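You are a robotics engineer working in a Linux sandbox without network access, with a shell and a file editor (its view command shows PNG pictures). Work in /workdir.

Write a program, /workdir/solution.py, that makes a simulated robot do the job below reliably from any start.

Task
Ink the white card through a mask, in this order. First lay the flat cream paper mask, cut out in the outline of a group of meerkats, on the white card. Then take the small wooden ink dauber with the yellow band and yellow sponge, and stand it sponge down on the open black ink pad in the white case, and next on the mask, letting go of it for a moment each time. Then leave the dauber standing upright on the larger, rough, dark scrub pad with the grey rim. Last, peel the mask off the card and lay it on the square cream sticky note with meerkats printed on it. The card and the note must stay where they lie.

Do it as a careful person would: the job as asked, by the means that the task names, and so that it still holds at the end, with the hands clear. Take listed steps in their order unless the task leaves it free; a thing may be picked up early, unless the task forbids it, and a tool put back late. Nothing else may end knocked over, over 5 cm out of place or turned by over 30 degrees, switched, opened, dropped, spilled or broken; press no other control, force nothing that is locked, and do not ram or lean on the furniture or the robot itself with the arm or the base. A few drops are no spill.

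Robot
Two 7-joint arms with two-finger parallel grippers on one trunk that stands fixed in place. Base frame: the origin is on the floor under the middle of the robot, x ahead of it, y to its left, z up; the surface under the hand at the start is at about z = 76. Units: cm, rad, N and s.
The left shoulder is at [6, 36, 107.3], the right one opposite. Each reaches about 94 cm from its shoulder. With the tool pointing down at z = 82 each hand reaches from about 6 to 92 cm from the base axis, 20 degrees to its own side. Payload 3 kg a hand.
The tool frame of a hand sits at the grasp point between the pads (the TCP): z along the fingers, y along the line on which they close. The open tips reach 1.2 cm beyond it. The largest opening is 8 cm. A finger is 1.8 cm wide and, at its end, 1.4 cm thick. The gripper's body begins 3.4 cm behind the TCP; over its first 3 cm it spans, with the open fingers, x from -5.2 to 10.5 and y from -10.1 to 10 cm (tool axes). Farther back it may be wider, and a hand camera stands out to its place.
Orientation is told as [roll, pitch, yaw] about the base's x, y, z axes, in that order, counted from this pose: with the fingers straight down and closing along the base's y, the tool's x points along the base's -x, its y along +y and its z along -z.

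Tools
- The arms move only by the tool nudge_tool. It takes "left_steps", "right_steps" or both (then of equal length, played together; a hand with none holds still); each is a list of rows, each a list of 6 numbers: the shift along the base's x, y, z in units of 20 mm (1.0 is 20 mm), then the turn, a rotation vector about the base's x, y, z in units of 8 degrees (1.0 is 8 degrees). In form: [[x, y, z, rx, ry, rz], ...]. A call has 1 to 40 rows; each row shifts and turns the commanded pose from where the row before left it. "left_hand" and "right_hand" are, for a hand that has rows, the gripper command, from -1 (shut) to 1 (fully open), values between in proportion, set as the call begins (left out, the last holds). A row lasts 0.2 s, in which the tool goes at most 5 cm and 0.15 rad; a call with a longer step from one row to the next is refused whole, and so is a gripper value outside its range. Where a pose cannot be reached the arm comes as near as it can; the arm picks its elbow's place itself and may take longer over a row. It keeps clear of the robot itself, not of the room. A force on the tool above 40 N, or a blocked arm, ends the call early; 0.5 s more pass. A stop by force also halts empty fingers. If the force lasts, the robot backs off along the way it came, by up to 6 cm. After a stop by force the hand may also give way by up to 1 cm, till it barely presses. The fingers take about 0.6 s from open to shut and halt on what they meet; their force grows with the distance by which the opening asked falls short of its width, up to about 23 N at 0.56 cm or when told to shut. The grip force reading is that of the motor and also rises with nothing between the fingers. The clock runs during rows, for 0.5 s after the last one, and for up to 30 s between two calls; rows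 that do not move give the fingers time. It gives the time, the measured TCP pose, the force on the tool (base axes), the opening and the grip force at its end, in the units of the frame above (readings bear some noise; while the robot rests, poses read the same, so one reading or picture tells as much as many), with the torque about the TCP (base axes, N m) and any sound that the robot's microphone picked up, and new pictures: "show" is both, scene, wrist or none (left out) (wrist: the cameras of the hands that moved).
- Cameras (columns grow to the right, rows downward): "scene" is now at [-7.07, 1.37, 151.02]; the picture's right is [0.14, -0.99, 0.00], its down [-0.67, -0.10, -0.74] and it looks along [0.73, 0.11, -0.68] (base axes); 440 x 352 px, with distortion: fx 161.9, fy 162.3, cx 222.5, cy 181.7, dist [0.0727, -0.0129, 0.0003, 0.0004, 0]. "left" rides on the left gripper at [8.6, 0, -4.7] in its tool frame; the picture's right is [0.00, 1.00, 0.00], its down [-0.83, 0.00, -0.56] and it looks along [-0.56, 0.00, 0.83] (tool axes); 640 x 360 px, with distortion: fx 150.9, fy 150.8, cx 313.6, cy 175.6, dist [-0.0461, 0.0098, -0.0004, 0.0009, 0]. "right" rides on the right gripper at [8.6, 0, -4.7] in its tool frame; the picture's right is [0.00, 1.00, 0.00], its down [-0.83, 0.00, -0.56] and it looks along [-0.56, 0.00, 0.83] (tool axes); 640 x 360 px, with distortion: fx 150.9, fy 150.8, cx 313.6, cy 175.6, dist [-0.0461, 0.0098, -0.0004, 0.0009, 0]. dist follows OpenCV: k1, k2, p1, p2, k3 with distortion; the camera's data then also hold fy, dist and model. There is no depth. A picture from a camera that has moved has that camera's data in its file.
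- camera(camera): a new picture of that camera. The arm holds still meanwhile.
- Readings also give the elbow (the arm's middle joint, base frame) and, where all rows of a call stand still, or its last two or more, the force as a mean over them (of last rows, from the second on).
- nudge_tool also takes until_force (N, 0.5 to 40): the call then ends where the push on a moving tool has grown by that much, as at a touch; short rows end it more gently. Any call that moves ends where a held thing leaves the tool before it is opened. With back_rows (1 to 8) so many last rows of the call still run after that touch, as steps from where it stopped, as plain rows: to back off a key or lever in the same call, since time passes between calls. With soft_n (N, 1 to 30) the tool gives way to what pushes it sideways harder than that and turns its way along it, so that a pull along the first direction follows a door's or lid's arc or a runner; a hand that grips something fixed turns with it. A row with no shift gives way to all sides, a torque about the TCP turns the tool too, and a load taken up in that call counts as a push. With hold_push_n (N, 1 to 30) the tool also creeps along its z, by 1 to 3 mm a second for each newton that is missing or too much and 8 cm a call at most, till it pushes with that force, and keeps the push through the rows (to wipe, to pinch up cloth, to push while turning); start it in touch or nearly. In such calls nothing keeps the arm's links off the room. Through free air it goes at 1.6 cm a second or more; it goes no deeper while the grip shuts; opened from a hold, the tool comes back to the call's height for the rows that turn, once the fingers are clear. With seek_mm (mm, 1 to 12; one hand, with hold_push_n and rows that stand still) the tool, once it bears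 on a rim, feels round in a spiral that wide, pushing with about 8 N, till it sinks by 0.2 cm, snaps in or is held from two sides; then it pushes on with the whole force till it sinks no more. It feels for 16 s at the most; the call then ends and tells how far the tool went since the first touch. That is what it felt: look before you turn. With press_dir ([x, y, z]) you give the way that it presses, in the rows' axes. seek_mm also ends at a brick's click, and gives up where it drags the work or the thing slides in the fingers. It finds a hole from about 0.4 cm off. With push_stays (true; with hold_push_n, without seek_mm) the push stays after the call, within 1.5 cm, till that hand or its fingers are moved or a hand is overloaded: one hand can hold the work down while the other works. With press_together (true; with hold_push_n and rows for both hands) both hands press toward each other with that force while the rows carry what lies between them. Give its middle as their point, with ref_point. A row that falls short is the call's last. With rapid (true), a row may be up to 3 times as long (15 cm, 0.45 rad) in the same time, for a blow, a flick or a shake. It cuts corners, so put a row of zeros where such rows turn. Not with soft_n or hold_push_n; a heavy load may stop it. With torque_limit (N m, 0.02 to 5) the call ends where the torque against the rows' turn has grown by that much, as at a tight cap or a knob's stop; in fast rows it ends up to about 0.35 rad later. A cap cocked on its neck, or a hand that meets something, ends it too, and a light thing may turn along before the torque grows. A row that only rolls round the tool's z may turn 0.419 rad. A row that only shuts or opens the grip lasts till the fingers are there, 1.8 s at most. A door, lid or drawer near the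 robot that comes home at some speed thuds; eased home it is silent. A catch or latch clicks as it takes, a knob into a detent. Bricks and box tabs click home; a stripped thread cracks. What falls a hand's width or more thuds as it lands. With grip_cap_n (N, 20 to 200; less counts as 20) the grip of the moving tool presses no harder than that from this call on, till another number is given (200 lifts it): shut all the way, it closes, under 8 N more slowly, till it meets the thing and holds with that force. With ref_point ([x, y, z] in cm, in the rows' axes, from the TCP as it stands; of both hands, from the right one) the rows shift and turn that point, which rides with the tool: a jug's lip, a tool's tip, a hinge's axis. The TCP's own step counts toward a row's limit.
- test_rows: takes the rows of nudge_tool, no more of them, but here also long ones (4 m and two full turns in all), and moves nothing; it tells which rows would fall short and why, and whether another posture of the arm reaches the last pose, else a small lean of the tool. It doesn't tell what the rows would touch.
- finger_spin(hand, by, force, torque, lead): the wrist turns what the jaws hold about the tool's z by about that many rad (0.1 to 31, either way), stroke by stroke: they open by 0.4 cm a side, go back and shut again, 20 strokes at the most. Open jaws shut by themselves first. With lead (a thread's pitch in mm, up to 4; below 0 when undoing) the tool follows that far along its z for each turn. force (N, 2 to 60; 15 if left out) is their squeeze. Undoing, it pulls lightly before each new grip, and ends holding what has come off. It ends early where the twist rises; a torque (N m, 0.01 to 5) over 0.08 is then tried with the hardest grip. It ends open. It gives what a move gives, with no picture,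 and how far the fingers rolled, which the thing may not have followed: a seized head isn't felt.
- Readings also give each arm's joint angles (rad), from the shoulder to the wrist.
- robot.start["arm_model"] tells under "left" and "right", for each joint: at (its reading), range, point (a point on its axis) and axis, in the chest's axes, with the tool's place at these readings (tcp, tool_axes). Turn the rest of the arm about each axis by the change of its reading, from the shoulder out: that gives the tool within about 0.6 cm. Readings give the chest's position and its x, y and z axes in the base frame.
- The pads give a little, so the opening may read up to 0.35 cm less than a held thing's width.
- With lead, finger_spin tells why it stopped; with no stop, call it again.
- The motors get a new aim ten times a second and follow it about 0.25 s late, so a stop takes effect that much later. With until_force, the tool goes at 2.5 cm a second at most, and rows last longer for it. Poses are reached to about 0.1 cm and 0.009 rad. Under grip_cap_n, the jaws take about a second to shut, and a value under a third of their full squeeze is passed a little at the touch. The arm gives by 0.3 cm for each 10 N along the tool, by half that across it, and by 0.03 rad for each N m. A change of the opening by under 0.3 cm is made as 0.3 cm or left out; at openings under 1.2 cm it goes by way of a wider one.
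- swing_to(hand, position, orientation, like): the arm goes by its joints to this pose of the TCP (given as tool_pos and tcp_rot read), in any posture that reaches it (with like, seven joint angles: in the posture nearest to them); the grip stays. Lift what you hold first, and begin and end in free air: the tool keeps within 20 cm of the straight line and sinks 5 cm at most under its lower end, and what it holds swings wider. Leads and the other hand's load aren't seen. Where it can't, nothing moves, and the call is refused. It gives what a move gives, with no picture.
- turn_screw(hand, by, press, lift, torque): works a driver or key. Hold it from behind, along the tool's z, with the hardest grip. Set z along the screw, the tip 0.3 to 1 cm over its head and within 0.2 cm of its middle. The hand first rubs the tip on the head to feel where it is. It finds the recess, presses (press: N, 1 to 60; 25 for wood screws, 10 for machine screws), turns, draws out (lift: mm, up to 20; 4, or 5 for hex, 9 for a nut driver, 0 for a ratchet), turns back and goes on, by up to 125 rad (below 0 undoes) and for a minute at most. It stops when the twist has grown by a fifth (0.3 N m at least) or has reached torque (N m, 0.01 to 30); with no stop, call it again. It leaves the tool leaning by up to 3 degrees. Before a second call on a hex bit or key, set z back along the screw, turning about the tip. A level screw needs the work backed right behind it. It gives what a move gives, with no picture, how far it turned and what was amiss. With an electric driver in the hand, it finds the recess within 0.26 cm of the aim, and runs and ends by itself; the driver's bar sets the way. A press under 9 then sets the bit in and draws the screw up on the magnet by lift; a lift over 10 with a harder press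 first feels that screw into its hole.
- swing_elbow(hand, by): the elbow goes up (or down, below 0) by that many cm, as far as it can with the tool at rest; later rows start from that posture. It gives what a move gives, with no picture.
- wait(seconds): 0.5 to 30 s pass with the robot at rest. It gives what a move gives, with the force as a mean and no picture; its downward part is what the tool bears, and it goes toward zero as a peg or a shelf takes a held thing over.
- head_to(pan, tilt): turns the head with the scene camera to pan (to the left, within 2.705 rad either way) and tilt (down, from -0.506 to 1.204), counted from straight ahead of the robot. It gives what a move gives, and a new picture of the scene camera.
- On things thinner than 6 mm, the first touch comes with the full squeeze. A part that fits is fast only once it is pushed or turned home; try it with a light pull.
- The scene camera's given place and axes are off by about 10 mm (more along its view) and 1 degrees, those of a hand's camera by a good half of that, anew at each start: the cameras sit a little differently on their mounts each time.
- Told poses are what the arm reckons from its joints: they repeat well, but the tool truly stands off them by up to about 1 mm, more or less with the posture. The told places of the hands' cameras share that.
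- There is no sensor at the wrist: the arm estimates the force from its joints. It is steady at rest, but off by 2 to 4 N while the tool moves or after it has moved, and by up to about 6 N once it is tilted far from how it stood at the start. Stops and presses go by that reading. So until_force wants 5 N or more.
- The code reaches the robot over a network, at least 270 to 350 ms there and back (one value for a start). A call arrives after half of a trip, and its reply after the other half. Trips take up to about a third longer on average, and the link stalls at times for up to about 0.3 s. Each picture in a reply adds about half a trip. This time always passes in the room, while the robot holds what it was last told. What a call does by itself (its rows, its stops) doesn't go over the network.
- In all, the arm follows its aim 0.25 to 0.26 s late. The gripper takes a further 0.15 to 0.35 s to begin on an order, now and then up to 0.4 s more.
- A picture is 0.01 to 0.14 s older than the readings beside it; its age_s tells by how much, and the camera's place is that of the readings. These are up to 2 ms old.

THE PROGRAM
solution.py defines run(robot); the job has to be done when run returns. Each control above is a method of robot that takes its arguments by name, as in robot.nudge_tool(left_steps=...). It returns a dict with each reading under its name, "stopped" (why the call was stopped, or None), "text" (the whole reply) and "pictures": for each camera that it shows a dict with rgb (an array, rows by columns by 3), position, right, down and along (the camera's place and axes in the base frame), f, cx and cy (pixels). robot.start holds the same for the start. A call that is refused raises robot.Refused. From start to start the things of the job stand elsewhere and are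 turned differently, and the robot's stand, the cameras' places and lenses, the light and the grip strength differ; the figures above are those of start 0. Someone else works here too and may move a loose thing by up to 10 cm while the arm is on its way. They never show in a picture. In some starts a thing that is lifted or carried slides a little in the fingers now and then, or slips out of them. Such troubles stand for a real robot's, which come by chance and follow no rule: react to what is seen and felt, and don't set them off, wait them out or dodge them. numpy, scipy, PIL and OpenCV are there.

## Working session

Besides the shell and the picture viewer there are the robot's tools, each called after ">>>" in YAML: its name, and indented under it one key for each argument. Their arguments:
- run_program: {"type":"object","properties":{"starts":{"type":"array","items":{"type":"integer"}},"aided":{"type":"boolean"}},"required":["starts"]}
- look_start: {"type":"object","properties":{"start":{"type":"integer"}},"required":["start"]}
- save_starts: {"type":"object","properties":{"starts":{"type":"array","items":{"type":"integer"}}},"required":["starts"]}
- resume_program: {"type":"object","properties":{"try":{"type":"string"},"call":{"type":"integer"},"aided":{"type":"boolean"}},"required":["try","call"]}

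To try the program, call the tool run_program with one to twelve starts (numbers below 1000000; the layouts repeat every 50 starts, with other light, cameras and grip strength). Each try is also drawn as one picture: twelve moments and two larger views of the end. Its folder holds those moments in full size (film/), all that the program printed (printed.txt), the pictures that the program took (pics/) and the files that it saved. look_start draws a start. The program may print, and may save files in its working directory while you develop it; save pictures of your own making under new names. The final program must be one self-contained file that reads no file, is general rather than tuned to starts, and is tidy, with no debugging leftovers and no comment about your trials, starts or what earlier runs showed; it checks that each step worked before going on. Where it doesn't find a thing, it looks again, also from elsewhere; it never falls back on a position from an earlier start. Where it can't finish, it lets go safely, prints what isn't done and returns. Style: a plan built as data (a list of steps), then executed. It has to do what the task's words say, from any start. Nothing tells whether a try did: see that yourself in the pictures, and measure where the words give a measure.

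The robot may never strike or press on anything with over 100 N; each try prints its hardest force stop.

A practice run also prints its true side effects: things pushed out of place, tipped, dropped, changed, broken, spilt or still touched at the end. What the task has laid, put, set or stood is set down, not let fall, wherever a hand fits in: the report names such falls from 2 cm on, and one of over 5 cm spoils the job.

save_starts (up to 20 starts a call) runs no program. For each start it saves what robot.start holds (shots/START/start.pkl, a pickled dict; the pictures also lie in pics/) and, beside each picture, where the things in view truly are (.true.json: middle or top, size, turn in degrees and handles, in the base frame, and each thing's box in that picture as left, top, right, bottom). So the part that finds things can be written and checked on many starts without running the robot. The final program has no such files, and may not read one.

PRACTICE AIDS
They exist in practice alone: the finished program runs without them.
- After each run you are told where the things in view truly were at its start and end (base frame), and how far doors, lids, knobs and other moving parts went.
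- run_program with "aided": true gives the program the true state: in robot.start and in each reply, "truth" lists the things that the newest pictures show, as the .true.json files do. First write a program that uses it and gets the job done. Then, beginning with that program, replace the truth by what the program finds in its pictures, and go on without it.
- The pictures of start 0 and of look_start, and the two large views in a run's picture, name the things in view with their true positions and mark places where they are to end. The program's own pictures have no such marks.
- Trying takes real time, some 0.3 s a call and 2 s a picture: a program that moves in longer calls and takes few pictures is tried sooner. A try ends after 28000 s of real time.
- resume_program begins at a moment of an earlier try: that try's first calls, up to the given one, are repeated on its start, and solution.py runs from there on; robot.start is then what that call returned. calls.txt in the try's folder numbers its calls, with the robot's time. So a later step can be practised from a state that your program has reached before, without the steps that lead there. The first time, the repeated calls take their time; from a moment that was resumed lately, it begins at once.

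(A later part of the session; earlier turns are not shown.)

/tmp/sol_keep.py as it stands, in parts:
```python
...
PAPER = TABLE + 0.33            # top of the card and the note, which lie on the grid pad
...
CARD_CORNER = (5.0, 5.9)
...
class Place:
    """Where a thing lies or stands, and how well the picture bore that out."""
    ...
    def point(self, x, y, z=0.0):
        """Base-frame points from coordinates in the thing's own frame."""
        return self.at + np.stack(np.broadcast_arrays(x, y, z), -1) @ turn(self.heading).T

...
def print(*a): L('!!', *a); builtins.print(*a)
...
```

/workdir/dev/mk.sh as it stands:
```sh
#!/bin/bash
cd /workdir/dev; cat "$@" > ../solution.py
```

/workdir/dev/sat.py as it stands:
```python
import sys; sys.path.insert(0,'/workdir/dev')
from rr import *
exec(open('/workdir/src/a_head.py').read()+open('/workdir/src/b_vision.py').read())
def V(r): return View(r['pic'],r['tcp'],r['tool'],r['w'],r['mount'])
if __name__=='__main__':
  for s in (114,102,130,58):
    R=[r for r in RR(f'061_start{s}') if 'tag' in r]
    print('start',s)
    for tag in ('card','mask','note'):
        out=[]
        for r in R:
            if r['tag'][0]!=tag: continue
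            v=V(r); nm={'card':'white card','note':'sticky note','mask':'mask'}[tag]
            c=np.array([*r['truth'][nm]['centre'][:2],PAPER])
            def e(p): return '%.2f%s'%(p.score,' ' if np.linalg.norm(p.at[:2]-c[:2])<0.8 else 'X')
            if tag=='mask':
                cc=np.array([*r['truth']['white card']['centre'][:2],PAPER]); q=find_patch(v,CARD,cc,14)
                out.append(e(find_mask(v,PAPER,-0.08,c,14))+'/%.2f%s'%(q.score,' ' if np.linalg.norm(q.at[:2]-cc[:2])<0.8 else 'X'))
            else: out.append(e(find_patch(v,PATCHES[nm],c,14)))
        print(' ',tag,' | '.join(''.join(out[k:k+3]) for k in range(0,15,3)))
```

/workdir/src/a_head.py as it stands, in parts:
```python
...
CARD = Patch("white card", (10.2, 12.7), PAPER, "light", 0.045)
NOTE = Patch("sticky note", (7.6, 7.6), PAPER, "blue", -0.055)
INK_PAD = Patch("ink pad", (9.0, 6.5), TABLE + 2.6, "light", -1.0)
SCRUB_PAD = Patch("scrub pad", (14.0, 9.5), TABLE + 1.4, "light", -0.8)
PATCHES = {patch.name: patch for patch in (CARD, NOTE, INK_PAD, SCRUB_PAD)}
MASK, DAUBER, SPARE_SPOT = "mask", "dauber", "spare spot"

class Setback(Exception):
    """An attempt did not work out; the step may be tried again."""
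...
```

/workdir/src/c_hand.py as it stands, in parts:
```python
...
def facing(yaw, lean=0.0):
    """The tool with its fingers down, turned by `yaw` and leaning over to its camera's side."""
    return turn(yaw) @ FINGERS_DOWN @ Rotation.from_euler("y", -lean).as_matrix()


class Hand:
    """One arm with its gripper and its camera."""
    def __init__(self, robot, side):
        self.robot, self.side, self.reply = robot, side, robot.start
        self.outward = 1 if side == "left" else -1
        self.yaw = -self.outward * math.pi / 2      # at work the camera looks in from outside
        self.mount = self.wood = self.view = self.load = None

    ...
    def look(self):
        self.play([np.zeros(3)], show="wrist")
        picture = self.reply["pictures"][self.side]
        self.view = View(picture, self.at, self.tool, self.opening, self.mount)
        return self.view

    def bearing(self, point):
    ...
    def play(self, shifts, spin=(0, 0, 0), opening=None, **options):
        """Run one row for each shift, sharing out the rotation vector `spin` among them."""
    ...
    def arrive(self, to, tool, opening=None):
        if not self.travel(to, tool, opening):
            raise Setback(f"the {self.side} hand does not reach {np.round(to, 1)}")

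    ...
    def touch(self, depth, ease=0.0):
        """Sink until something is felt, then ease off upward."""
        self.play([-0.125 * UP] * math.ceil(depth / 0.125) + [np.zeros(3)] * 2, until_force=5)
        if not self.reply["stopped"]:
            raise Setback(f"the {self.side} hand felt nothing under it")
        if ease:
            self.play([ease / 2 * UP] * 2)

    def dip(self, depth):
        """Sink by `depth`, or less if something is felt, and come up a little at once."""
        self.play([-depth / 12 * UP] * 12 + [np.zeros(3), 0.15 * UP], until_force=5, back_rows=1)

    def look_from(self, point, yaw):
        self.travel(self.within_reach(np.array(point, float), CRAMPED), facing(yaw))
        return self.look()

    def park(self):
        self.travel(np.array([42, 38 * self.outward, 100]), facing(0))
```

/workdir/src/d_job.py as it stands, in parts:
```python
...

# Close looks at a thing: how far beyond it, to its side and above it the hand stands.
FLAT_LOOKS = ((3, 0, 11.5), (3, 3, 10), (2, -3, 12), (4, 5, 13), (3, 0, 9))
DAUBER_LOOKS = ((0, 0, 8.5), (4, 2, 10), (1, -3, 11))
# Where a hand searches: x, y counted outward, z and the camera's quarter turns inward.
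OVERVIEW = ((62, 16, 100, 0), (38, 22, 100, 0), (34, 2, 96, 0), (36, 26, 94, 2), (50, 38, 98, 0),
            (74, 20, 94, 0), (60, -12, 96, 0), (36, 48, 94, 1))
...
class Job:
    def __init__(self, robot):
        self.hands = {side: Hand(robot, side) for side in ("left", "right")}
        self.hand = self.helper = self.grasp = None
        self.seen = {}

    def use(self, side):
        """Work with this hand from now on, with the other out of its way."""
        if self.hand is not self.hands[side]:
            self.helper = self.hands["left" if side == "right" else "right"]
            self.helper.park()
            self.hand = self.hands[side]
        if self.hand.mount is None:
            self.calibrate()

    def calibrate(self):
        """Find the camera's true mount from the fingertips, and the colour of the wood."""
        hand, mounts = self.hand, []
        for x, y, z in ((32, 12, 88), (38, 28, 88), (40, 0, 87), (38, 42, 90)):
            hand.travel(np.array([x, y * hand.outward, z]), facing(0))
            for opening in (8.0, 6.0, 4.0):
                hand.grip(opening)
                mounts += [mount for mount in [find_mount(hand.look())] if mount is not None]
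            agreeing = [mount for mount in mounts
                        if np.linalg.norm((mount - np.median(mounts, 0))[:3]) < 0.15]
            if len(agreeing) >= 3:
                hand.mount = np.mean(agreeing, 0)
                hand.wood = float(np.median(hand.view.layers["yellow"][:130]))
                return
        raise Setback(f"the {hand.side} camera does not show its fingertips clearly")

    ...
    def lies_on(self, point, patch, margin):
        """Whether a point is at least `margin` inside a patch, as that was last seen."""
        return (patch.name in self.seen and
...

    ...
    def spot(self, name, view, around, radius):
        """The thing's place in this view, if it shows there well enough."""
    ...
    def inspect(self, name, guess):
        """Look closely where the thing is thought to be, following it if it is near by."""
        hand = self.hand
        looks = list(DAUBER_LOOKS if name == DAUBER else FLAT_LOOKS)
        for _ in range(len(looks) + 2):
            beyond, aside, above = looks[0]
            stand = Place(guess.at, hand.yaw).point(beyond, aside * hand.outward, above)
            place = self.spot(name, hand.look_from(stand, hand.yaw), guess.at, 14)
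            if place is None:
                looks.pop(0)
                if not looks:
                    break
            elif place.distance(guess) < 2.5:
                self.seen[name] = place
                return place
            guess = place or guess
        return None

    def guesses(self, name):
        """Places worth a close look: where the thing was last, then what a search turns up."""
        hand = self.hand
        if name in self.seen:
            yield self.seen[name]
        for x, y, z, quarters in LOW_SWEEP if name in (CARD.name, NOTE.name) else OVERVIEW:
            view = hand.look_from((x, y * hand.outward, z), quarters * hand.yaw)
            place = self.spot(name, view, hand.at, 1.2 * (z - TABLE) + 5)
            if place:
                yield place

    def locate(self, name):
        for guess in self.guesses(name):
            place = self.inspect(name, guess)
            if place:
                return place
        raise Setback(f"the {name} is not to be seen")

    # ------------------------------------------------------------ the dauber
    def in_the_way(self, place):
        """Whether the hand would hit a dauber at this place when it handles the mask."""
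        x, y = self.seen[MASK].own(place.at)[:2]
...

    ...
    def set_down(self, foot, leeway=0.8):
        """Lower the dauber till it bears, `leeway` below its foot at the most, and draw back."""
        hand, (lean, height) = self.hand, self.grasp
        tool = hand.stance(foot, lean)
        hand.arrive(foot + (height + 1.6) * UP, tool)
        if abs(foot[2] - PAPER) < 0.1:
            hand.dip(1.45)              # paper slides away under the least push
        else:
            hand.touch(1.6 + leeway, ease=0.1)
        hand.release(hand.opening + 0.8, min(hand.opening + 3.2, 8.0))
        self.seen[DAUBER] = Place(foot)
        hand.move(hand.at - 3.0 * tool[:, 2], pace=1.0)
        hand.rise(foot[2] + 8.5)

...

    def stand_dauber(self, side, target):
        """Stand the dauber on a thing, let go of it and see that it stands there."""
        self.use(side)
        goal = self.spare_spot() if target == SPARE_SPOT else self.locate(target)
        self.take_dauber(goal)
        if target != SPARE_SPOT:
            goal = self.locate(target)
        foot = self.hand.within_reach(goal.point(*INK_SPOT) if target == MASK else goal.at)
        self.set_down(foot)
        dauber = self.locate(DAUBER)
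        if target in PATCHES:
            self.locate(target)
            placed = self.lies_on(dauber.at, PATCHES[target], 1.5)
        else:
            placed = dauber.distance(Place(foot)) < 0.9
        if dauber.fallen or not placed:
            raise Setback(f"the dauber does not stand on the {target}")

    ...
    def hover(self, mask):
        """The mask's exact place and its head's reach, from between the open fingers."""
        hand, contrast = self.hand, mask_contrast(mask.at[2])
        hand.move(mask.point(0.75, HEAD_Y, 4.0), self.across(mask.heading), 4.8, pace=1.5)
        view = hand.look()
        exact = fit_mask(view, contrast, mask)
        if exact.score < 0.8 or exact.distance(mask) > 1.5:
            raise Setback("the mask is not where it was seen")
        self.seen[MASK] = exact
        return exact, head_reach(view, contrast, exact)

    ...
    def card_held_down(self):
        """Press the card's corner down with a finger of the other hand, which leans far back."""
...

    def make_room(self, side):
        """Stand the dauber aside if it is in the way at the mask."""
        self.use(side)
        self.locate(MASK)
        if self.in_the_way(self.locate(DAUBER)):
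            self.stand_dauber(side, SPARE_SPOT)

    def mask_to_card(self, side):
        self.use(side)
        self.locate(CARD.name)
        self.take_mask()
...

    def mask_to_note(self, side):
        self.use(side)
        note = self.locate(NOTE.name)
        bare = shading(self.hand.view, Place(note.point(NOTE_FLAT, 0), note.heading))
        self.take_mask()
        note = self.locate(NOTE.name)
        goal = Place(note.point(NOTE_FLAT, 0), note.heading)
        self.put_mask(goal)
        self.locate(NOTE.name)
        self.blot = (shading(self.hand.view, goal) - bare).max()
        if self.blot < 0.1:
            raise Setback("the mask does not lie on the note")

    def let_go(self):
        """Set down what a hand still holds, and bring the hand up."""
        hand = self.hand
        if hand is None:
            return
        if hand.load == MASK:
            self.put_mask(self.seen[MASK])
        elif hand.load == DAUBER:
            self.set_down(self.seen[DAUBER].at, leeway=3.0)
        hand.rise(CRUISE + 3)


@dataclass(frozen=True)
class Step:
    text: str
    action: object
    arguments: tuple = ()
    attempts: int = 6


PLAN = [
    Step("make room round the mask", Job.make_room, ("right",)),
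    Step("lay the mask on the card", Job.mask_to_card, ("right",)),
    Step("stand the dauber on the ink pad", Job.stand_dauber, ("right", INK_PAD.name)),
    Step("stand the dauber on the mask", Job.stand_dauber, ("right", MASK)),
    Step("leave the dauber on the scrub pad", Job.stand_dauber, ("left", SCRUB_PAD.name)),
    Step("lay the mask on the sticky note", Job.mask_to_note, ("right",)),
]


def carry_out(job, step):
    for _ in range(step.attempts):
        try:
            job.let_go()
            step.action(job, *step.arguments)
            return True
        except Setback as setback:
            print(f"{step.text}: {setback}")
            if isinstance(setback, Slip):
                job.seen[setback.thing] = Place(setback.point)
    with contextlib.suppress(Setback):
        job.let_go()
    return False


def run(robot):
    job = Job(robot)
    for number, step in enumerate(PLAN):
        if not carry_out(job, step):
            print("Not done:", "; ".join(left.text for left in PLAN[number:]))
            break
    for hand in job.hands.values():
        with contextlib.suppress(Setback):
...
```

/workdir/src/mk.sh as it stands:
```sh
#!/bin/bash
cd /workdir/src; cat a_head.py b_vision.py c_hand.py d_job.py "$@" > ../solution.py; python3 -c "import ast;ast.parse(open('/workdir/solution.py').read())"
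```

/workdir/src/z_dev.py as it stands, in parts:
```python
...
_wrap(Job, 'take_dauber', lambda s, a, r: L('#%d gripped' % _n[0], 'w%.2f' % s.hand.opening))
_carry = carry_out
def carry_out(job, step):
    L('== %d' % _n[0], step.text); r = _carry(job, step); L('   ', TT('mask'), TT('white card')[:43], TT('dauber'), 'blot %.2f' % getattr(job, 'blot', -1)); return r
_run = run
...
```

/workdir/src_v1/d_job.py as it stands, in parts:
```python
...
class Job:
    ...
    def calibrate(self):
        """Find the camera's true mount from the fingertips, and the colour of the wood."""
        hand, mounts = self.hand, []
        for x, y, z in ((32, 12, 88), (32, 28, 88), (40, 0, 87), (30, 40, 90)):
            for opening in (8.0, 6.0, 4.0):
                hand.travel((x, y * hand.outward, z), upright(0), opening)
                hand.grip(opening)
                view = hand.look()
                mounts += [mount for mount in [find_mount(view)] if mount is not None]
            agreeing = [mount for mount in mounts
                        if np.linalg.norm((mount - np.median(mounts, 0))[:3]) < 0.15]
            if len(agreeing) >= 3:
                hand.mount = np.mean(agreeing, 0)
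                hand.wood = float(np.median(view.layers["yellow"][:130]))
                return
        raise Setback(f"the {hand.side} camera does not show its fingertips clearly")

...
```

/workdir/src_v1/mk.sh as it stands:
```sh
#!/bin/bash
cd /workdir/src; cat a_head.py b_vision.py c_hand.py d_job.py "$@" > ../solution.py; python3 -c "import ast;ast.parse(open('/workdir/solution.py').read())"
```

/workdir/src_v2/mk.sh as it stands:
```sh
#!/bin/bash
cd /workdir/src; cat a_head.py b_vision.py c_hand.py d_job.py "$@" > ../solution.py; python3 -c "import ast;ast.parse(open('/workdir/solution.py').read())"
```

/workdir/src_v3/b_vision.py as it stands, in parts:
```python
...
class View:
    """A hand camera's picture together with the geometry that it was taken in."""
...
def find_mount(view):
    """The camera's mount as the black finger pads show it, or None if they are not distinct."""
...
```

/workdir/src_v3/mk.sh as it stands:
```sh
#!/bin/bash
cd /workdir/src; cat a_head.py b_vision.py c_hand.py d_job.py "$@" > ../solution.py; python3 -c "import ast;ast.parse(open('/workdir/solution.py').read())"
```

```bash
cd /workdir; for r in 053 054; do echo "## $r"; tail -32 runs/${r}_start52/solution.py | cut -c1-220; cat runs/${r}_start52/printed.txt | cut -c1-200 | head -40; done
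```

```text
## 053
import numpy as np, math
def run(robot):
    def s(t,x):
        T=x.get('truth'); T=T.get('things',T) if isinstance(T,dict) else T
        d={y['name']:y for y in T or []}
        print(t,x['clock'],x['right_tool_pos'],x['right_contact_force'],[ (k[:5],d[k]['centre']) for k in ('white stamped card','flat meerkat mask','yellow ink dauber') if k in d], (x['stopped'] or '')[:20]); return x
    def n(t,dz,k=1,**kw): return s(t,robot.nudge_tool(right_steps=[[0,0,dz/2/k,0,0,0]]*k+[[0]*6]*2,show='wrist',**kw))
    z=robot.start['right_tool_pos'][2]
    n('down',80.6-z,6)
    for k in range(5): n('step',-0.08,2)
    n('wait',0,15)
    n('up',0.2,2)
    n('open',0,4,right_hand=-0.3)
    n('wait',0,30)
    n('wait',0,30)
down 225.3 [70.42, -0.98, 80.56] [-1.1, -2.2, 2.0] [('white', [70.9, 0.6, 76.3]), ('flat ', [70.4, -0.6, 76.4]), ('yello', [70.4, -0.8, 79.1])] 
step 227.1 [70.43, -0.98, 80.47] [-2.0, -2.8, 2.7] [('white', [70.9, 0.6, 76.3]), ('flat ', [70.4, -0.6, 76.4]), ('yello', [70.4, -0.8, 79.0])] 
step 228.9 [70.43, -0.98, 80.4] [-1.7, -1.8, 2.4] [('white', [70.9, 0.6, 76.3]), ('flat ', [70.4, -0.6, 76.4]), ('yello', [70.4, -0.8, 78.9])] 
step 230.8 [70.43, -0.98, 80.4] [-1.7, -1.8, 2.4] [('white', [70.9, 0.6, 76.3]), ('flat ', [70.4, -0.6, 76.4]), ('yello', [70.4, -0.8, 78.9])] 
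step 232.6 [70.41, -0.98, 80.32] [-1.1, -1.4, 2.2] [('white', [71.4, 0.7, 76.3]), ('flat ', [70.9, -0.6, 76.4]), ('yello', [70.4, -0.8, 78.9])] 
step 234.5 [70.4, -0.97, 80.31] [-1.5, -1.6, 3.6] [('white', [72.4, 0.7, 76.3]), ('flat ', [72.0, -0.5, 76.4]), ('yello', [70.4, -0.8, 78.9])] 
wait 239.0 [70.4, -0.97, 80.29] [-1.3, -1.5, 3.2] [('white', [73.0, 0.8, 76.3]), ('flat ', [72.5, -0.5, 76.4]), ('yello', [70.4, -0.8, 78.8])] 
up 240.8 [70.39, -1.0, 80.34] [-0.3, -0.4, 1.3] [('white', [73.0, 0.8, 76.3]), ('flat ', [72.5, -0.5, 76.4]), ('yello', [70.4, -0.9, 78.9])] 
open 243.4 [70.39, -0.99, 80.35] [-0.2, -0.2, 1.9] [('white', [73.0, 0.8, 76.3]), ('flat ', [72.5, -0.5, 76.4]), ('yello', [70.3, -0.9, 78.9])] 
wait 250.8 [70.39, -0.99, 80.35] [-0.2, -0.1, 1.9] [('white', [73.0, 0.8, 76.3]), ('flat ', [72.5, -0.5, 76.4]), ('yello', [70.3, -0.9, 78.9])] 
wait 258.3 [70.39, -0.99, 80.35] [-0.1, -0.2, 1.9] [('white', [73.0, 0.8, 76.3]), ('flat ', [72.5, -0.5, 76.4]), ('yello', [70.3, -0.9, 78.9])] 
## 054
import numpy as np, math
def run(robot):
    def s(t,x):
        T=x.get('truth'); T=T.get('things',T) if isinstance(T,dict) else T
        d={y['name']:y for y in T or []}
        print(t,x['clock'],x['right_tool_pos'],x['right_contact_force'],[ (k[:5],d[k]['centre']) for k in ('white stamped card','flat meerkat mask','yellow ink dauber') if k in d], (x['stopped'] or '')[:260]); return x
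    for k in range(3):
        s('touch',robot.nudge_tool(right_steps=[[0,0,-0.0625,0,0,0]]*15+[[0]*6]*2+[[0,0,0.1,0,0,0]],until_force=5,back_rows=1,show='wrist'))
        robot.nudge_tool(right_steps=[[0,0,0.25,0,0,0]]*2)
touch 227.9 [70.38, -1.01, 80.33] [-0.9, -0.1, 3.6] [('white', [71.4, 0.7, 76.3]), ('flat ', [70.9, -0.6, 76.4]), ('yello', [70.3, -0.9, 78.9])] stopped in row 18 (right hand): the force on the tool c
touch 233.0 [70.41, -0.98, 80.53] [-0.2, -0.9, 0.9] [('white', [71.5, 0.7, 76.3]), ('flat ', [71.0, -0.6, 76.4]), ('yello', [70.4, -0.8, 79.1])] 
touch 238.3 [70.45, -1.03, 80.55] [-1.7, -2.4, 2.9] [('white', [71.6, 0.7, 76.3]), ('flat ', [71.0, -0.6, 76.4]), ('yello', [70.4, -0.9, 79.1])] 
```

```bash
cd /workdir; tail -30 runs/038_start0/solution.py | cut -c1-200; cut -c1-180 runs/038_start0/printed.txt | head -50; python3 dev/sat.py; tail -22 runs/061_start58/solution.py | grep -n 'for ' | cut -c1-160
```

```text
            if isinstance(setback, Slip):
                job.seen[setback.thing] = Place(setback.point)
            with contextlib.suppress(Setback):
                job.let_go()
    return False


def run(robot):
    job = Job(robot)
    for number, step in enumerate(PLAN):
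        if not carry_out(job, step):
            print("Not done:", "; ".join(left.text for left in PLAN[number:]))
            break
    for hand in job.hands.values():
        with contextlib.suppress(Setback):
            hand.park()

def run(robot):
    R=Hand(robot,'right'); Lh=Hand(robot,'left')
    R.travel((62.0,-16,88),facing(math.pi/2),1.4)
    tool=facing(math.pi/2,-0.82)
    Lh.travel((62,8,85.1),tool,0.0); Lh.go(np.array([62,0,85.1]),tool)
    for dz in (-0.2,1,2.5,4,5.5,7.5):
        out=[]
        for dx in (-7,-5,-3,-1,1,3,5):
            R.move(np.array([62+dx,-10.5,85.1+dz]),facing(math.pi/2))
            R.play([(0,0.25,0)]*30+[(0,0,0)]*2,until_force=6)
            out.append('%.1f%s'%(-R.at[1],' ' if R.reply['stopped'] else '*'))
            R.move(np.array([62+dx,-10.5,85.1+dz]))
        print('%4.1f:'%dz,' '.join(out))
-0.2: 5.2  5.3  5.3  5.3  5.0  4.3  3.0*
 1.0: 3.0* 3.0* 3.4  3.5  3.1* 3.1* 3.0*
 2.5: 3.1* 3.0* 3.1* 4.4  3.5  3.1* 3.1*
 4.0: 3.1* 3.0* 3.0* 3.9  3.5  3.1* 3.0*
 5.5: 3.1* 3.0* 3.0* 3.1* 3.1* 3.2* 3.0*
 7.5: 3.0* 3.0* 3.1* 2.9* 3.0* 3.0* 3.0*
start 114
  card 0.34 0.64 0.67  | 0.61 0.68 0.67  | 0.54 0.66 0.67  | 0.45 0.57 0.26  | 0.26 0.34 0.26X
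  mask 0.95 /0.40 0.96 /0.68 0.94 /0.52  | 0.96 /0.62 0.96 /0.63 0.95 /0.68  | 0.96 /0.23X0.96 /0.63 0.95 /0.65  | 0.96 /0.20X0.95 /0.45 0.94 /0.66  | 0.96 /0.32 0.95 /0.38 0.93 /0.49 
  note 0.32 0.22 0.64  | 0.57 0.70 0.79  | 0.72 0.77 0.55  | 0.63 0.76 0.76  | 0.54 0.77 0.78 
start 102
  card 0.59 0.62 0.61  | 0.56 0.61 0.57  | 0.50 0.62 0.27X | 0.33X0.44 0.24X | 0.21X0.31X0.23X
  mask 0.92 /0.60 0.92 /0.62 0.90 /0.57  | 0.92 /0.54 0.91 /0.61 0.88 /0.63  | 0.91 /0.43 0.89 /0.59 0.87 /0.63  | 0.91 /0.31 0.88 /0.49 0.86 /0.48X | 0.90 /0.26X0.87 /0.28 0.85 /0.58X
  note 0.75 0.77 0.79  | 0.75 0.77 0.78  | 0.73 0.76 0.78  | 0.60 0.76 0.78  | 0.52 0.73 0.75 
start 130
  card 0.64 0.66 0.56  | 0.65 0.62 0.26X | 0.51 0.59 0.24  | 0.31 0.50 0.22X | 0.21 0.34X0.22X
  mask 0.95 /0.61 0.94 /0.61 0.92 /0.61  | 0.94 /0.57 0.92 /0.59 0.91 /0.56  | 0.93 /0.49 0.91 /0.57 0.90 /0.26X | 0.93 /0.37 0.90 /0.49 0.88 /0.23X | 0.93 /0.25 0.90 /0.34 0.86 /0.22X
  note 0.76 0.77 0.78  | 0.74 0.77 0.77  | 0.74 0.76 0.75  | 0.64 0.76 0.74  | 0.54 0.74 0.71 
start 58
  card 0.31 0.20X0.28X | 0.24 0.61 0.22X | 0.15X0.24 0.23  | 0.27 0.50 0.20  | 0.14X0.19X0.21 
  mask 0.82 /0.19X0.94 /0.63 0.84 /0.23X | 0.94 /0.33 0.93 /0.22X0.91 /0.29  | 0.94 /0.16X0.92 /0.38 0.90 /0.22X | 0.94 /0.13X0.91 /0.15X0.88 /0.23  | 0.94 /0.11X0.90 /0.15X0.87 /0.22X
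  note 0.16X0.13X0.11X | 0.15 0.17 0.21  | 0.51 0.26 0.18  | 0.58 0.62 0.30  | 0.55 0.73 0.21 
12:            for above in (11.5, 8.2, 6.5, 5, 3.5):
13:                for beyond in (0, 3, 6):
```

```bash
cd /workdir; head -3 runs/053_start52/calls.txt | cut -c1-200; grep -n -m3 . runs/054_start52/calls.txt | cut -c1-200; grep -E '^  \.(11[3-9]) ' runs/052_start52/log.txt | cut -c1-80
cat > /tmp/p.py <<'E'

def run(robot):
    def s(t,x):
        T=x.get('truth'); T=T.get('things',T) if isinstance(T,dict) else T
        d={y['name']:y for y in T or []}
        c=np.array(d['white stamped card']['own_corners']) if 'white stamped card' in d else None
        print(t,x['clock'],x['right_tool_pos'][2],x['right_contact_force'][2],[ (k[:5],d[k]['centre'][:2]) for k in ('white stamped card','flat meerkat mask','yellow ink dauber') if k in d], None if c is None else round(math.degrees(math.atan2(c[0,0]-c[1,0],c[0,1]-c[1,1])),1), (x['stopped'] or '')[:20]); return x
    def n(t,dz,k=1,**kw): return s(t,robot.nudge_tool(right_steps=[[0,0,dz/2/k,0,0,0]]*k+[[0]*6]*2,show='wrist',**kw))
    helper=Hand(robot,'left'); card=Place(np.array([70.9,0.6,PAPER]),0.0)
    near_finger_low = Rotation.from_euler("y", -0.04).as_matrix()
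    helper.arrive(card.point(*CARD_CORNER, 2.5), near_finger_low @ facing(-helper.yaw, -0.83), 1.2)
    helper.touch(1.8)
    helper.play([np.zeros(3)] * 6, hold_push_n=6, push_stays=True, press_dir=[0, 0, -1])
    z=robot.start['right_tool_pos'][2]
    n('down',80.6-z,6)
    for k in range(5): n('step',-0.08,2)
    n('wait',0,15)
    n('up',0.2,2)
    n('open',0,4,right_hand=-0.3)
    helper.park()
    n('wait',0,10)
E
cd src; ./mk.sh /tmp/p.py
```

```text
1 2.3 s nudge_tool
2 4.9 s nudge_tool
3 6.6 s nudge_tool
1:1 2.3 s nudge_tool
2:2 4.9 s nudge_tool
3:3 6.6 s nudge_tool
  .113 t223 r2 [70.40,-1.00,81.91] [0.005,0.003,1.574] F[0,-1,3] w1.78 g38 q[0.2
  .114 t227 r22 [70.41,-0.97,80.32] [0.007,0.004,1.574] F[-2,-2,4] w1.78 g38 q[0
  .115 t228 r2 [70.43,-0.98,80.44] [0.005,0.004,1.574] F[-1,-1,4] w1.78 g38 q[0.
  .116 t230 r4 [70.43,-0.99,80.42] [0.007,0.004,1.574] F[-1,-2,3] w2.58 g0 q[0.2
  .117 t232 r4 [70.43,-0.99,80.42] [0.007,0.004,1.574] F[-1,-2,3] w4.98 g0 q[0.2
  .118 t234 r3 [70.41,-0.99,83.35] [0.007,0.002,1.574] F[1,-2,1] w4.98 g0 q[0.2,
  .119 t235 r2 [70.38,-1.01,84.87] [0.007,0.004,1.574] F[-2,1,-1] w4.98 g0 q[0.2
```

>>> resume_program:
  try: "052_start52"
  call: 113
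  aided: true

```text
start 52: the program ran to its end; ended at 263 s after 16 calls; force stops 0; side effects: none; picture: runs/062_start52/film.png
truly, at the start (base frame, cm): flat meerkat mask middle [56.4, -5.0, 76.0], its own corners [[55.0, -1.6, 76.0], [55.0, -8.4, 76.0], [58.9, -6.2, 76.0], [59.1, -5.1, 76.0]], 100% lying open; white stamped card middle [70.9, 0.6, 76.3], its own corners [[65.8, 6.9, 76.3], [65.8, -5.8, 76.3], [76.0, -5.8, 76.3], [76.0, 6.9, 76.3]], 100% lying open; yellow ink dauber middle [59.1, -16.9, 78.5], turned -63.0 degrees; black ink pad middle [84.3, -21.2, 77.7], turned -84.0 degrees; stamp scrub pad middle [44.5, 29.2, 76.7], turned 24.0 degrees; stamped sticky note middle [68.8, -14.3, 76.5], its own corners [[65.0, -10.5, 76.3], [65.0, -18.1, 76.3], [72.6, -18.0, 76.8], [72.5, -10.4, 76.8]], 100% lying open; meerkat stamp middle [84.1, 4.4, 78.3], turned -87.0 degrees; large acrylic block middle [84.8, 3.9, 77.1], turned -86.0 degrees; blue cap middle [86.0, 38.0, 77.6], turned -90.0 degrees; grid paper pad middle [76.7, -7.1, 76.1], turned -90.0 degrees; blue ink cube middle [86.0, 38.0, 76.8], turned -90.0 degrees; red cap middle [84.0, 45.0, 77.6], turned -90.0 degrees; red ink cube middle [84.0, 45.0, 76.8], turned -90.0 degrees; small acrylic block middle [102.0, 15.0, 76.8], turned -95.0 degrees
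truly, at the end (base frame, cm): flat meerkat mask middle [70.4, -0.6, 76.4], its own corners [[69.1, 2.8, 76.4], [69.0, -4.0, 76.4], [72.1, -1.8, 77.1], [72.1, -0.7, 77.1]], 100% lying open; white stamped card middle [70.9, 0.6, 76.3], its own corners [[65.9, 7.0, 76.3], [65.8, -5.7, 76.3], [76.0, -5.8, 76.3], [76.1, 6.9, 76.3]], 100% lying open; yellow ink dauber middle [70.3, -0.9, 78.9], turned -63.0 degrees; black ink pad middle [84.3, -21.1, 77.7], turned -84.0 degrees; stamp scrub pad middle [44.5, 29.2, 76.7], turned 24.0 degrees; stamped sticky note middle [68.8, -14.3, 76.5], its own corners [[65.0, -10.5, 76.3], [65.1, -18.1, 76.3], [72.6, -18.0, 76.8], [72.5, -10.4, 76.8]], 100% lying open; grid paper pad middle [76.7, -7.1, 76.1], turned -90.0 degrees; meerkat stamp middle [84.1, 4.4, 78.3], turned -87.0 degrees; large acrylic block middle [84.8, 3.9, 77.1], turned -86.0 degrees; ink pad lid middle [84.3, -21.2, 76.7], turned -84.0 degrees; long acrylic block middle [103.0, 1.0, 76.8], turned -87.0 degrees; small acrylic block middle [102.0, 15.0, 76.8], turned -95.0 degrees; disc magnet middle [66.3, 58.6, 77.4], turned -90.0 degrees; disc magnet middle [69.0, 58.6, 77.4], turned -90.0 degrees; blue cap middle [86.0, 38.0, 77.6], turned -90.0 degrees; blue ink cube middle [86.0, 38.0, 76.8], turned -90.0 degrees
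down 235.8 80.63 2.4 [('white', [70.9, 0.6]), ('flat ', [70.4, -0.6]), ('yello', [70.3, -0.9])] 0.5 
step 237.7 80.54 3.7 [('white', [70.9, 0.6]), ('flat ', [70.4, -0.6]), ('yello', [70.3, -0.9])] 0.5 
step 239.6 80.45 3.5 [('white', [70.9, 0.6]), ('flat ', [70.4, -0.6]), ('yello', [70.3, -0.9])] 0.5 
step 241.3 80.35 4.3 [('white', [70.9, 0.6]), ('flat ', [70.4, -0.6]), ('yello', [70.3, -0.9])] 0.5 
step 243.1 80.33 5.0 [('white', [70.9, 0.6]), ('flat ', [70.4, -0.6]), ('yello', [70.4, -0.8])] 0.5 
step 245.0 80.33 5.7 [('white', [70.9, 0.6]), ('flat ', [70.4, -0.6]), ('yello', [70.4, -0.8])] 0.5 
wait 249.3 80.33 5.8 [('white', [71.0, 0.6]), ('flat ', [70.4, -0.6]), ('yello', [70.4, -0.8])] 0.5 
up 251.2 80.37 3.8 [('white', [70.9, 0.6]), ('flat ', [70.4, -0.6]), ('yello', [70.4, -0.9])] 0.5 
open 253.6 80.4 4.0 [('white', [70.9, 0.6]), ('flat ', [70.4, -0.6]), ('yello', [70.3, -0.9])] 0.5 
wait 262.7 80.38 2.5 [('white', [70.9, 0.6]), ('flat ', [70.4, -0.6]), ('yello', [70.3, -0.9])] 0.5
```

```bash
cd /workdir; cp -r src src_v4; python3 - <<'E'
import re
def sub(path, old, new, count=1):
    s=open(path).read()
    assert s.count(old)>=1, (path, old)
    open(path,'w').write(s.replace(old,new) if count==0 else s.replace(old,new,count))
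c='src/c_hand.py'; d='src/d_job.py'
s=open(c).read()
s=re.sub(r'    def dip\(self, depth\):.*?back_rows=1\)\n\n','',s,flags=re.S); open(c,'w').write(s)
sub(c,'''        self.mount = self.wood = self.view = self.load = None''','''        self.mount = self.wood = self.load = None''')
sub(c,'''        self.view = View(picture, self.at, self.tool, self.opening, self.mount)
        return self.view
''','''        return View(picture, self.at, self.tool, self.opening, self.mount)
''')
sub(d,'''# Close looks at a thing: how far beyond it, to its side and above it the hand stands.
FLAT_LOOKS = ((3, 0, 11.5), (3, 3, 10), (2, -3, 12), (4, 5, 13), (3, 0, 9))
DAUBER_LOOKS = ((0, 0, 8.5), (4, 2, 10), (1, -3, 11))
# Where a hand searches: x, y counted outward, z and the camera's quarter turns inward.
''','''# Close looks at a thing: how far beyond it, to its side and above it the hand stands, and the
# camera's quarter turns inward.
FLAT_LOOKS = ((3, 0, 7.5, 1), (3, 0, 11.5, 1), (3, 3, 9, 1), (2, -3, 10, 1), (3, 0, 7.5, 1))
DAUBER_LOOKS = ((0, 0, 8.5, 1), (4, 2, 10, 1), (2, 0, 10, 0), (1, -3, 11, 1), (4, 3, 13, 0))
# Where a hand searches: x, y counted outward, z and the quarter turns.
''')
sub(d,'''        self.hands = {side: Hand(robot, side) for side in ("left", "right")}
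        self.hand = self.helper = self.grasp = None
        self.seen = {}

    def use(self, side):
        """Work with this hand from now on, with the other out of its way."""
        if self.hand is not self.hands[side]:
            self.helper = self.hands["left" if side == "right" else "right"]
            self.helper.park()
            self.hand = self.hands[side]
        if self.hand.mount is None:
''','''        self.hand, self.helper = Hand(robot, "right"), Hand(robot, "left")
        self.paper_cameras = ["right", "left"]
        self.grasp = self.view = None
        self.seen = {}

    def use(self, side):
        """Work with this hand from now on, with the other out of its way."""
        if self.hand.side != side:
            self.hand, self.helper = self.helper, self.hand
        self.helper.park()
        if self.hand.mount is None:
''')
sub(d,'''                mounts += [mount for mount in [find_mount(hand.look())] if mount is not None]
''','''                view = hand.look()
                mounts += [mount for mount in [find_mount(view)] if mount is not None]
''')
sub(d,'np.median(hand.view.layers["yellow"][:130])','np.median(view.layers["yellow"][:130])')
sub(d,'''            beyond, aside, above = looks[0]
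            stand = Place(guess.at, hand.yaw).point(beyond, aside * hand.outward, above)
            place = self.spot(name, hand.look_from(stand, hand.yaw), guess.at, 14)
''','''            beyond, aside, above, quarters = looks[0]
            stand = Place(guess.at, quarters * hand.yaw).point(beyond, aside * hand.outward, above)
            self.view = hand.look_from(stand, quarters * hand.yaw)
            place = self.spot(name, self.view, guess.at, 14)
''')
sub(d,'''LOW_SWEEP if name in (CARD.name, NOTE.name) else OVERVIEW''','''LOW_SWEEP if name in PAPERS else OVERVIEW''')
sub(d,'''    def locate(self, name):
        for guess in self.guesses(name):
            place = self.inspect(name, guess)
            if place:
                return place
        raise Setback(f"the {name} is not to be seen")
''','''    def search(self, name):
        return next(filter(None, (self.inspect(name, guess) for guess in self.guesses(name))), None)

    def search_paper(self, name):
        """White paper can dazzle a camera: the hand that fails at it gives way to the other."""
        worker = self.hand.side
        try:
            for side in tuple(self.paper_cameras):
                self.use(side)
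                place = self.search(name)
                if place:
                    return place
                self.paper_cameras.reverse()
            return None
        finally:
            self.use(worker)

    def locate(self, name):
        place = self.search_paper(name) if name in PAPERS else self.search(name)
        if place is None:
            raise Setback(f"the {name} is not to be seen")
        return place
''')
sub(d,'''        if abs(foot[2] - PAPER) < 0.1:
            hand.dip(1.45)              # paper slides away under the least push
        else:
            hand.touch(1.6 + leeway, ease=0.1)
''','''        hand.touch(1.6 + leeway, ease=0.1)
''')
sub(d,'''    def stand_dauber(self, side, target):
        """Stand the dauber on a thing, let go of it and see that it stands there."""
        self.use(side)
''','''    def stand_dauber(self, target):
        """Stand the dauber on a thing, let go of it and see that it stands there."""
''')
sub(d,'''    def make_room(self, side):
        """Stand the dauber aside if it is in the way at the mask."""
        self.use(side)
        self.locate(MASK)
        if self.in_the_way(self.locate(DAUBER)):
            self.stand_dauber(side, SPARE_SPOT)

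    def mask_to_card(self, side):
        self.use(side)
''','''    def make_room(self):
        """Stand the dauber aside if it is in the way at the mask."""
        self.locate(MASK)
        if self.in_the_way(self.locate(DAUBER)):
            self.stand_dauber(SPARE_SPOT)

    def mask_to_card(self):
''')
sub(d,'''    def mask_to_note(self, side):
        self.use(side)
        note = self.locate(NOTE.name)
        bare = shading(self.hand.view, ''','''    def ink_mask(self):
        """Take the dauber from the ink pad to the mask; the card would slide if it were not held."""
        dauber = self.locate(DAUBER)
        if dauber.fallen or not self.lies_on(dauber.at, INK_PAD, 0):
            self.stand_dauber(INK_PAD.name)
        with self.card_held_down():
            self.stand_dauber(MASK)

    def mask_to_note(self):
        """The mask is the note's own colour, so it is its blot of ink that shows it there."""
        note = self.locate(NOTE.name)
        bare = shading(self.view, ''')
sub(d,'''        self.blot = (shading(self.hand.view, goal) - bare).max()
        if self.blot < 0.1:
''','''        if (shading(self.view, goal) - bare).max() < 0.1:
''')
sub(d,'''        if hand is None:
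            return
''','')
s=open(d).read()
s=s[:s.index('@dataclass(frozen=True)\nclass Step')]+'''@dataclass(frozen=True)
class Step:
    text: str
    side: str
    action: object
    arguments: tuple = ()
    attempts: int = 10


PLAN = [
    Step("make room round the mask", "right", Job.make_room),
    Step("lay the mask on the card", "right", Job.mask_to_card),
    Step("stand the dauber on the ink pad", "right", Job.stand_dauber, (INK_PAD.name,)),
    Step("stand the dauber on the mask", "right", Job.ink_mask),
    Step("leave the dauber on the scrub pad", "left", Job.stand_dauber, (SCRUB_PAD.name,)),
    Step("lay the mask on the sticky note", "right", Job.mask_to_note),
]


def carry_out(job, step):
    for _ in range(step.attempts):
        try:
            job.let_go()
            job.use(step.side)
            step.action(job, *step.arguments)
            return True
        except Setback as setback:
            print(f"{step.text}: {setback}")
            if isinstance(setback, Slip):
                job.seen[setback.thing] = Place(setback.point)
    with contextlib.suppress(Setback):
        job.let_go()
    return False


def run(robot):
    job = Job(robot)
    for number, step in enumerate(PLAN):
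        if not carry_out(job, step):
            print("Not done:", "; ".join(left.text for left in PLAN[number:]))
            break
    for hand in (job.hand, job.helper):
        with contextlib.suppress(Setback):
            hand.park()
'''
open(d,'w').write(s)
sub('src/a_head.py','''MASK, DAUBER, SPARE_SPOT =''','''PAPERS = (CARD.name, NOTE.name)
MASK, DAUBER, SPARE_SPOT =''')
z='src/z_dev.py'
sub(z,"_carry = carry_out","""_sh = []; _shading = shading
def shading(*a): _sh.append(_shading(*a)); return _sh[-1]
_carry = carry_out""")
sub(z,"getattr(job, 'blot', -1)","((_sh[-1] - _sh[-2]).max() if len(_sh) > 1 else -1)")
E
cd src; ./mk.sh z_dev.py; awk 'length>100{print FILENAME": "FNR": "length}' a_head.py b_vision.py c_hand.py d_job.py; grep -n 'hand.view\|\.hands' *.py
```

```text
b_vision.py: 238: 101
d_job.py: 57: 102
d_job.py: 141: 102
d_job.py: 245: 106
d_job.py: 292: 107
d_job.py: 346: 101
```

>>> run_program:
  starts: [58,52,60]
  aided: true

```text
start 58: the program ran to its end; ended at 902 s after 475 calls; force stops 0; side effects: none; picture: runs/063_start58/film.png
truly, at the start (base frame, cm): flat meerkat mask middle [41.4, 0.0, 76.0], its own corners [[40.0, 3.4, 76.0], [40.0, -3.4, 76.0], [43.9, -1.2, 76.0], [44.1, -0.1, 76.0]], 100% lying open; white stamped card middle [55.9, 5.6, 76.3], its own corners [[50.8, 11.9, 76.3], [50.8, -0.8, 76.3], [61.0, -0.8, 76.3], [61.0, 11.9, 76.3]], 100% lying open; yellow ink dauber middle [31.1, -10.2, 78.5], turned -76.0 degrees; black ink pad middle [69.3, -16.2, 77.7], turned -84.0 degrees; stamp scrub pad middle [39.8, 38.3, 76.7], turned 17.0 degrees; stamped sticky note middle [53.8, -9.3, 76.5], its own corners [[50.0, -5.5, 76.3], [50.0, -13.1, 76.3], [57.6, -13.0, 76.8], [57.5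, -5.4, 76.8]], 100% lying open; ink pad lid middle [69.3, -16.2, 76.7], turned -84.0 degrees; grid paper pad middle [61.7, -2.1, 76.1], turned -90.0 degrees; meerkat stamp middle [69.1, 9.4, 78.3], turned -87.0 degrees; large acrylic block middle [69.8, 8.9, 77.1], turned -86.0 degrees; blue cap middle [71.0, 43.0, 77.6], turned -90.0 degrees; blue ink cube middle [71.0, 43.0, 76.8], turned -90.0 degrees; red cap middle [69.0, 50.0, 77.6], turned -90.0 degrees; lid of the red ink pad middle [64.7, -45.0, 77.7], turned to -0.0 degrees (shut 0.0, open 170.0); red ink cube middle [69.0, 50.0, 76.8], turned -90.0 degrees; red ink pad middle [65.0, -45.0, 76.7], turned -90.0 degrees
truly, at the end (base frame, cm): flat meerkat mask middle [53.2, -9.3, 76.5], its own corners [[52.1, -5.8, 76.3], [51.8, -12.6, 76.3], [54.4, -10.5, 77.5], [54.4, -9.4, 77.3]], 100% lying open; white stamped card middle [56.3, 5.6, 76.3], its own corners [[51.2, 11.9, 76.3], [51.2, -0.8, 76.3], [61.4, -0.8, 76.3], [61.4, 11.9, 76.3]], 100% lying open; yellow ink dauber middle [39.8, 38.4, 79.9], turned 66.0 degrees; black ink pad middle [69.3, -16.2, 77.7], turned -84.0 degrees; stamp scrub pad middle [39.8, 38.3, 76.7], turned 17.0 degrees; stamped sticky note middle [53.8, -9.3, 76.3], its own corners [[50.0, -5.5, 76.3], [50.1, -13.1, 76.3], [57.6, -13.1, 76.3], [57.6, -5.5, 76.3]], 100% lying open; cream card middle [51.5, -46.0, 76.0], its own corners [[47.5, -41.0, 76.0], [48.1, -51.4, 76.0], [55.5, -51.0, 76.0], [54.9, -40.6, 76.0]], 100% lying open; lid of the red ink pad middle [64.7, -45.0, 77.7], turned to -0.0 degrees (shut 0.0, open 170.0); red ink pad middle [65.0, -45.0, 76.7], turned -90.0 degrees; blue card middle [51.0, -60.0, 76.0], its own corners [[47.7, -54.5, 76.0], [46.9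, -65.0, 76.0], [54.3, -65.5, 76.0], [55.1, -55.0, 76.0]], 100% lying open; blue cap middle [71.0, 43.0, 77.6], turned -90.0 degrees; red cap middle [69.0, 50.0, 77.6], turned -90.0 degrees; blue ink cube middle [71.0, 43.0, 76.8], turned -90.0 degrees; red ink cube middle [69.0, 50.0, 76.8], turned -90.0 degrees; lid of the blue ink pad middle [64.7, -60.0, 77.7], turned to -0.0 degrees (shut 0.0, open 170.0); blue ink pad middle [65.0, -60.0, 76.7], turned -90.0 degrees
truly, parts that move: lid of the red ink pad turns from 0 (shut) to 170 (open) degrees: -0 at the start, -0 to -0 on the way, -0 at the end; lid of the blue ink pad turns from 0 (shut) to 170 (open) degrees: -0 at the start, -0 to -0 on the way, -0 at the end
stand the dauber on the mask: the dauber slipped out of the fingers
leave the dauber on the scrub pad: the dauber slipped out of the fingers

start 52: the program ran to its end; ended at 510 s after 261 calls; force stops 0; side effects: none; picture: runs/063_start52/film.png
truly, at the start (base frame, cm): flat meerkat mask middle [56.4, -5.0, 76.0], its own corners [[55.0, -1.6, 76.0], [55.0, -8.4, 76.0], [58.9, -6.2, 76.0], [59.1, -5.1, 76.0]], 100% lying open; white stamped card middle [70.9, 0.6, 76.3], its own corners [[65.8, 6.9, 76.3], [65.8, -5.8, 76.3], [76.0, -5.8, 76.3], [76.0, 6.9, 76.3]], 100% lying open; yellow ink dauber middle [59.1, -16.9, 78.5], turned -63.0 degrees; black ink pad middle [84.3, -21.2, 77.7], turned -84.0 degrees; stamp scrub pad middle [44.5, 29.2, 76.7], turned 24.0 degrees; stamped sticky note middle [68.8, -14.3, 76.5], its own corners [[65.0, -10.5, 76.3], [65.0, -18.1, 76.3], [72.6, -18.0, 76.8], [72.5, -10.4, 76.8]], 100% lying open; meerkat stamp middle [84.1, 4.4, 78.3], turned -87.0 degrees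; large acrylic block middle [84.8, 3.9, 77.1], turned -86.0 degrees; blue cap middle [86.0, 38.0, 77.6], turned -90.0 degrees; grid paper pad middle [76.7, -7.1, 76.1], turned -90.0 degrees; blue ink cube middle [86.0, 38.0, 76.8], turned -90.0 degrees; red cap middle [84.0, 45.0, 77.6], turned -90.0 degrees; red ink cube middle [84.0, 45.0, 76.8], turned -90.0 degrees; small acrylic block middle [102.0, 15.0, 76.8], turned -95.0 degrees
truly, at the end (base frame, cm): flat meerkat mask middle [68.3, -14.4, 76.5], its own corners [[66.9, -11.0, 76.3], [67.1, -17.8, 76.3], [69.6, -15.4, 77.6], [69.6, -14.3, 77.5]], 100% lying open; white stamped card middle [71.2, 0.5, 76.3], its own corners [[66.1, 6.8, 76.3], [66.3, -5.9, 76.3], [76.4, -5.7, 76.3], [76.2, 7.0, 76.3]], 100% lying open; yellow ink dauber middle [44.6, 29.4, 79.9], turned -61.0 degrees; black ink pad middle [84.3, -21.2, 77.7], turned -84.0 degrees; stamp scrub pad middle [44.5, 29.2, 76.7], turned 24.0 degrees; stamped sticky note middle [68.8, -14.3, 76.3], its own corners [[65.0, -10.5, 76.3], [65.0, -18.1, 76.3], [72.6, -18.0, 76.3], [72.5, -10.4, 76.3]], 100% lying open; cream card middle [66.5, -51.0, 76.0], its own corners [[62.5, -46.0, 76.0], [63.1, -56.4, 76.0], [70.5, -56.0, 76.0], [69.9, -45.6, 76.0]], 100% lying open; disc magnet middle [66.3, 58.6, 77.4], turned -90.0 degrees; disc magnet middle [69.0, 58.6, 77.4], turned -90.0 degrees; blue card middle [66.0, -65.0, 76.0], its own corners [[62.7, -59.5, 76.0], [61.9, -70.0, 76.0], [69.3, -70.5, 76.0], [70.1, -60.0, 76.0]], 100% lying open
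truly, parts that move: lid of the red ink pad turns from 0 (shut) to 170 (open) degrees: -0 at the start, -0 to -0 on the way, -0 at the end

start 60: the program ran to its end; ended at 439 s after 226 calls; force stops 0; side effects: none; picture: runs/063_start60/film.png
truly, at the start (base frame, cm): flat meerkat mask middle [51.4, -10.0, 76.0], its own corners [[50.0, -6.6, 76.0], [50.0, -13.4, 76.0], [53.9, -11.2, 76.0], [54.1, -10.1, 76.0]], 100% lying open; white stamped card middle [65.9, -4.4, 76.3], its own corners [[60.8, 1.9, 76.3], [60.8, -10.8, 76.3], [71.0, -10.8, 76.3], [71.0, 1.9, 76.3]], 100% lying open; yellow ink dauber middle [47.1, -26.9, 78.5], turned -38.0 degrees; black ink pad middle [79.3, -26.2, 77.7], turned -84.0 degrees; stamp scrub pad middle [36.3, 21.6, 76.7], turned 180.0 degrees; stamped sticky note middle [63.8, -19.3, 76.5], its own corners [[60.0, -15.5, 76.3], [60.0, -23.1, 76.3], [67.6, -23.0, 76.8], [67.5, -15.4, 76.8]], 100% lying open; grid paper pad middle [71.7, -12.1, 76.1], turned -90.0 degrees; ink pad lid middle [79.3, -26.2, 76.7], turned -84.0 degrees; meerkat stamp middle [79.1, -0.6, 78.3], turned -87.0 degrees; cream card middle [61.5, -56.0, 76.0], its own corners [[57.5, -51.0, 76.0], [58.1, -61.4, 76.0], [65.5, -61.0, 76.0], [64.9, -50.6, 76.0]], 100% lying open; large acrylic block middle [79.8, -1.1, 77.1], turned -86.0 degrees; lid of the red ink pad middle [74.7, -55.0, 77.7], turned to -0.0 degrees (shut 0.0, open 170.0)
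truly, at the end (base frame, cm): flat meerkat mask middle [63.3, -19.4, 76.5], its own corners [[61.9, -16.0, 76.3], [62.1, -22.8, 76.3], [64.6, -20.5, 77.4], [64.5, -19.4, 77.4]], 100% lying open; white stamped card middle [66.4, -4.4, 76.3], its own corners [[61.3, 2.0, 76.3], [61.3, -10.7, 76.3], [71.5, -10.7, 76.3], [71.5, 2.0, 76.3]], 100% lying open; yellow ink dauber middle [36.4, 21.7, 79.9], turned -39.0 degrees; black ink pad middle [79.3, -26.2, 77.7], turned -84.0 degrees; stamp scrub pad middle [36.3, 21.6, 76.7], turned 180.0 degrees; stamped sticky note middle [63.8, -19.3, 76.3], its own corners [[60.0, -15.5, 76.3], [60.1, -23.1, 76.3], [67.6, -23.1, 76.3], [67.6, -15.5, 76.3]], 100% lying open; disc magnet middle [61.3, 53.6, 77.4], turned -90.0 degrees; disc magnet middle [64.0, 53.6, 77.4], turned -90.0 degrees; cream card middle [61.5, -56.0, 76.0], its own corners [[57.5, -51.0, 76.0], [58.1, -61.4, 76.0], [65.5, -61.0, 76.0], [64.9, -50.6, 76.0]], 100% lying open; lid of the red ink pad middle [74.7, -55.0, 77.7], turned to -0.0 degrees (shut 0.0, open 170.0); stamping press middle [70.5, 60.0, 77.3], turned -90.0 degrees; red cap middle [79.0, 40.0, 77.6], turned -90.0 degrees; red ink cube middle [79.0, 40.0, 76.8], turned -90.0 degrees; red ink pad middle [75.0, -55.0, 76.7], turned -90.0 degrees; blue card middle [61.0, -70.0, 76.0], its own corners [[57.7, -64.5, 76.0], [56.9, -75.0, 76.0], [64.3, -75.5, 76.0], [65.1, -65.0, 76.0]], 100% lying open
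truly, parts that move: lid of the red ink pad turns from 0 (shut) to 170 (open) degrees: -0 at the start, -0 to -0 on the way, -0 at the end
```

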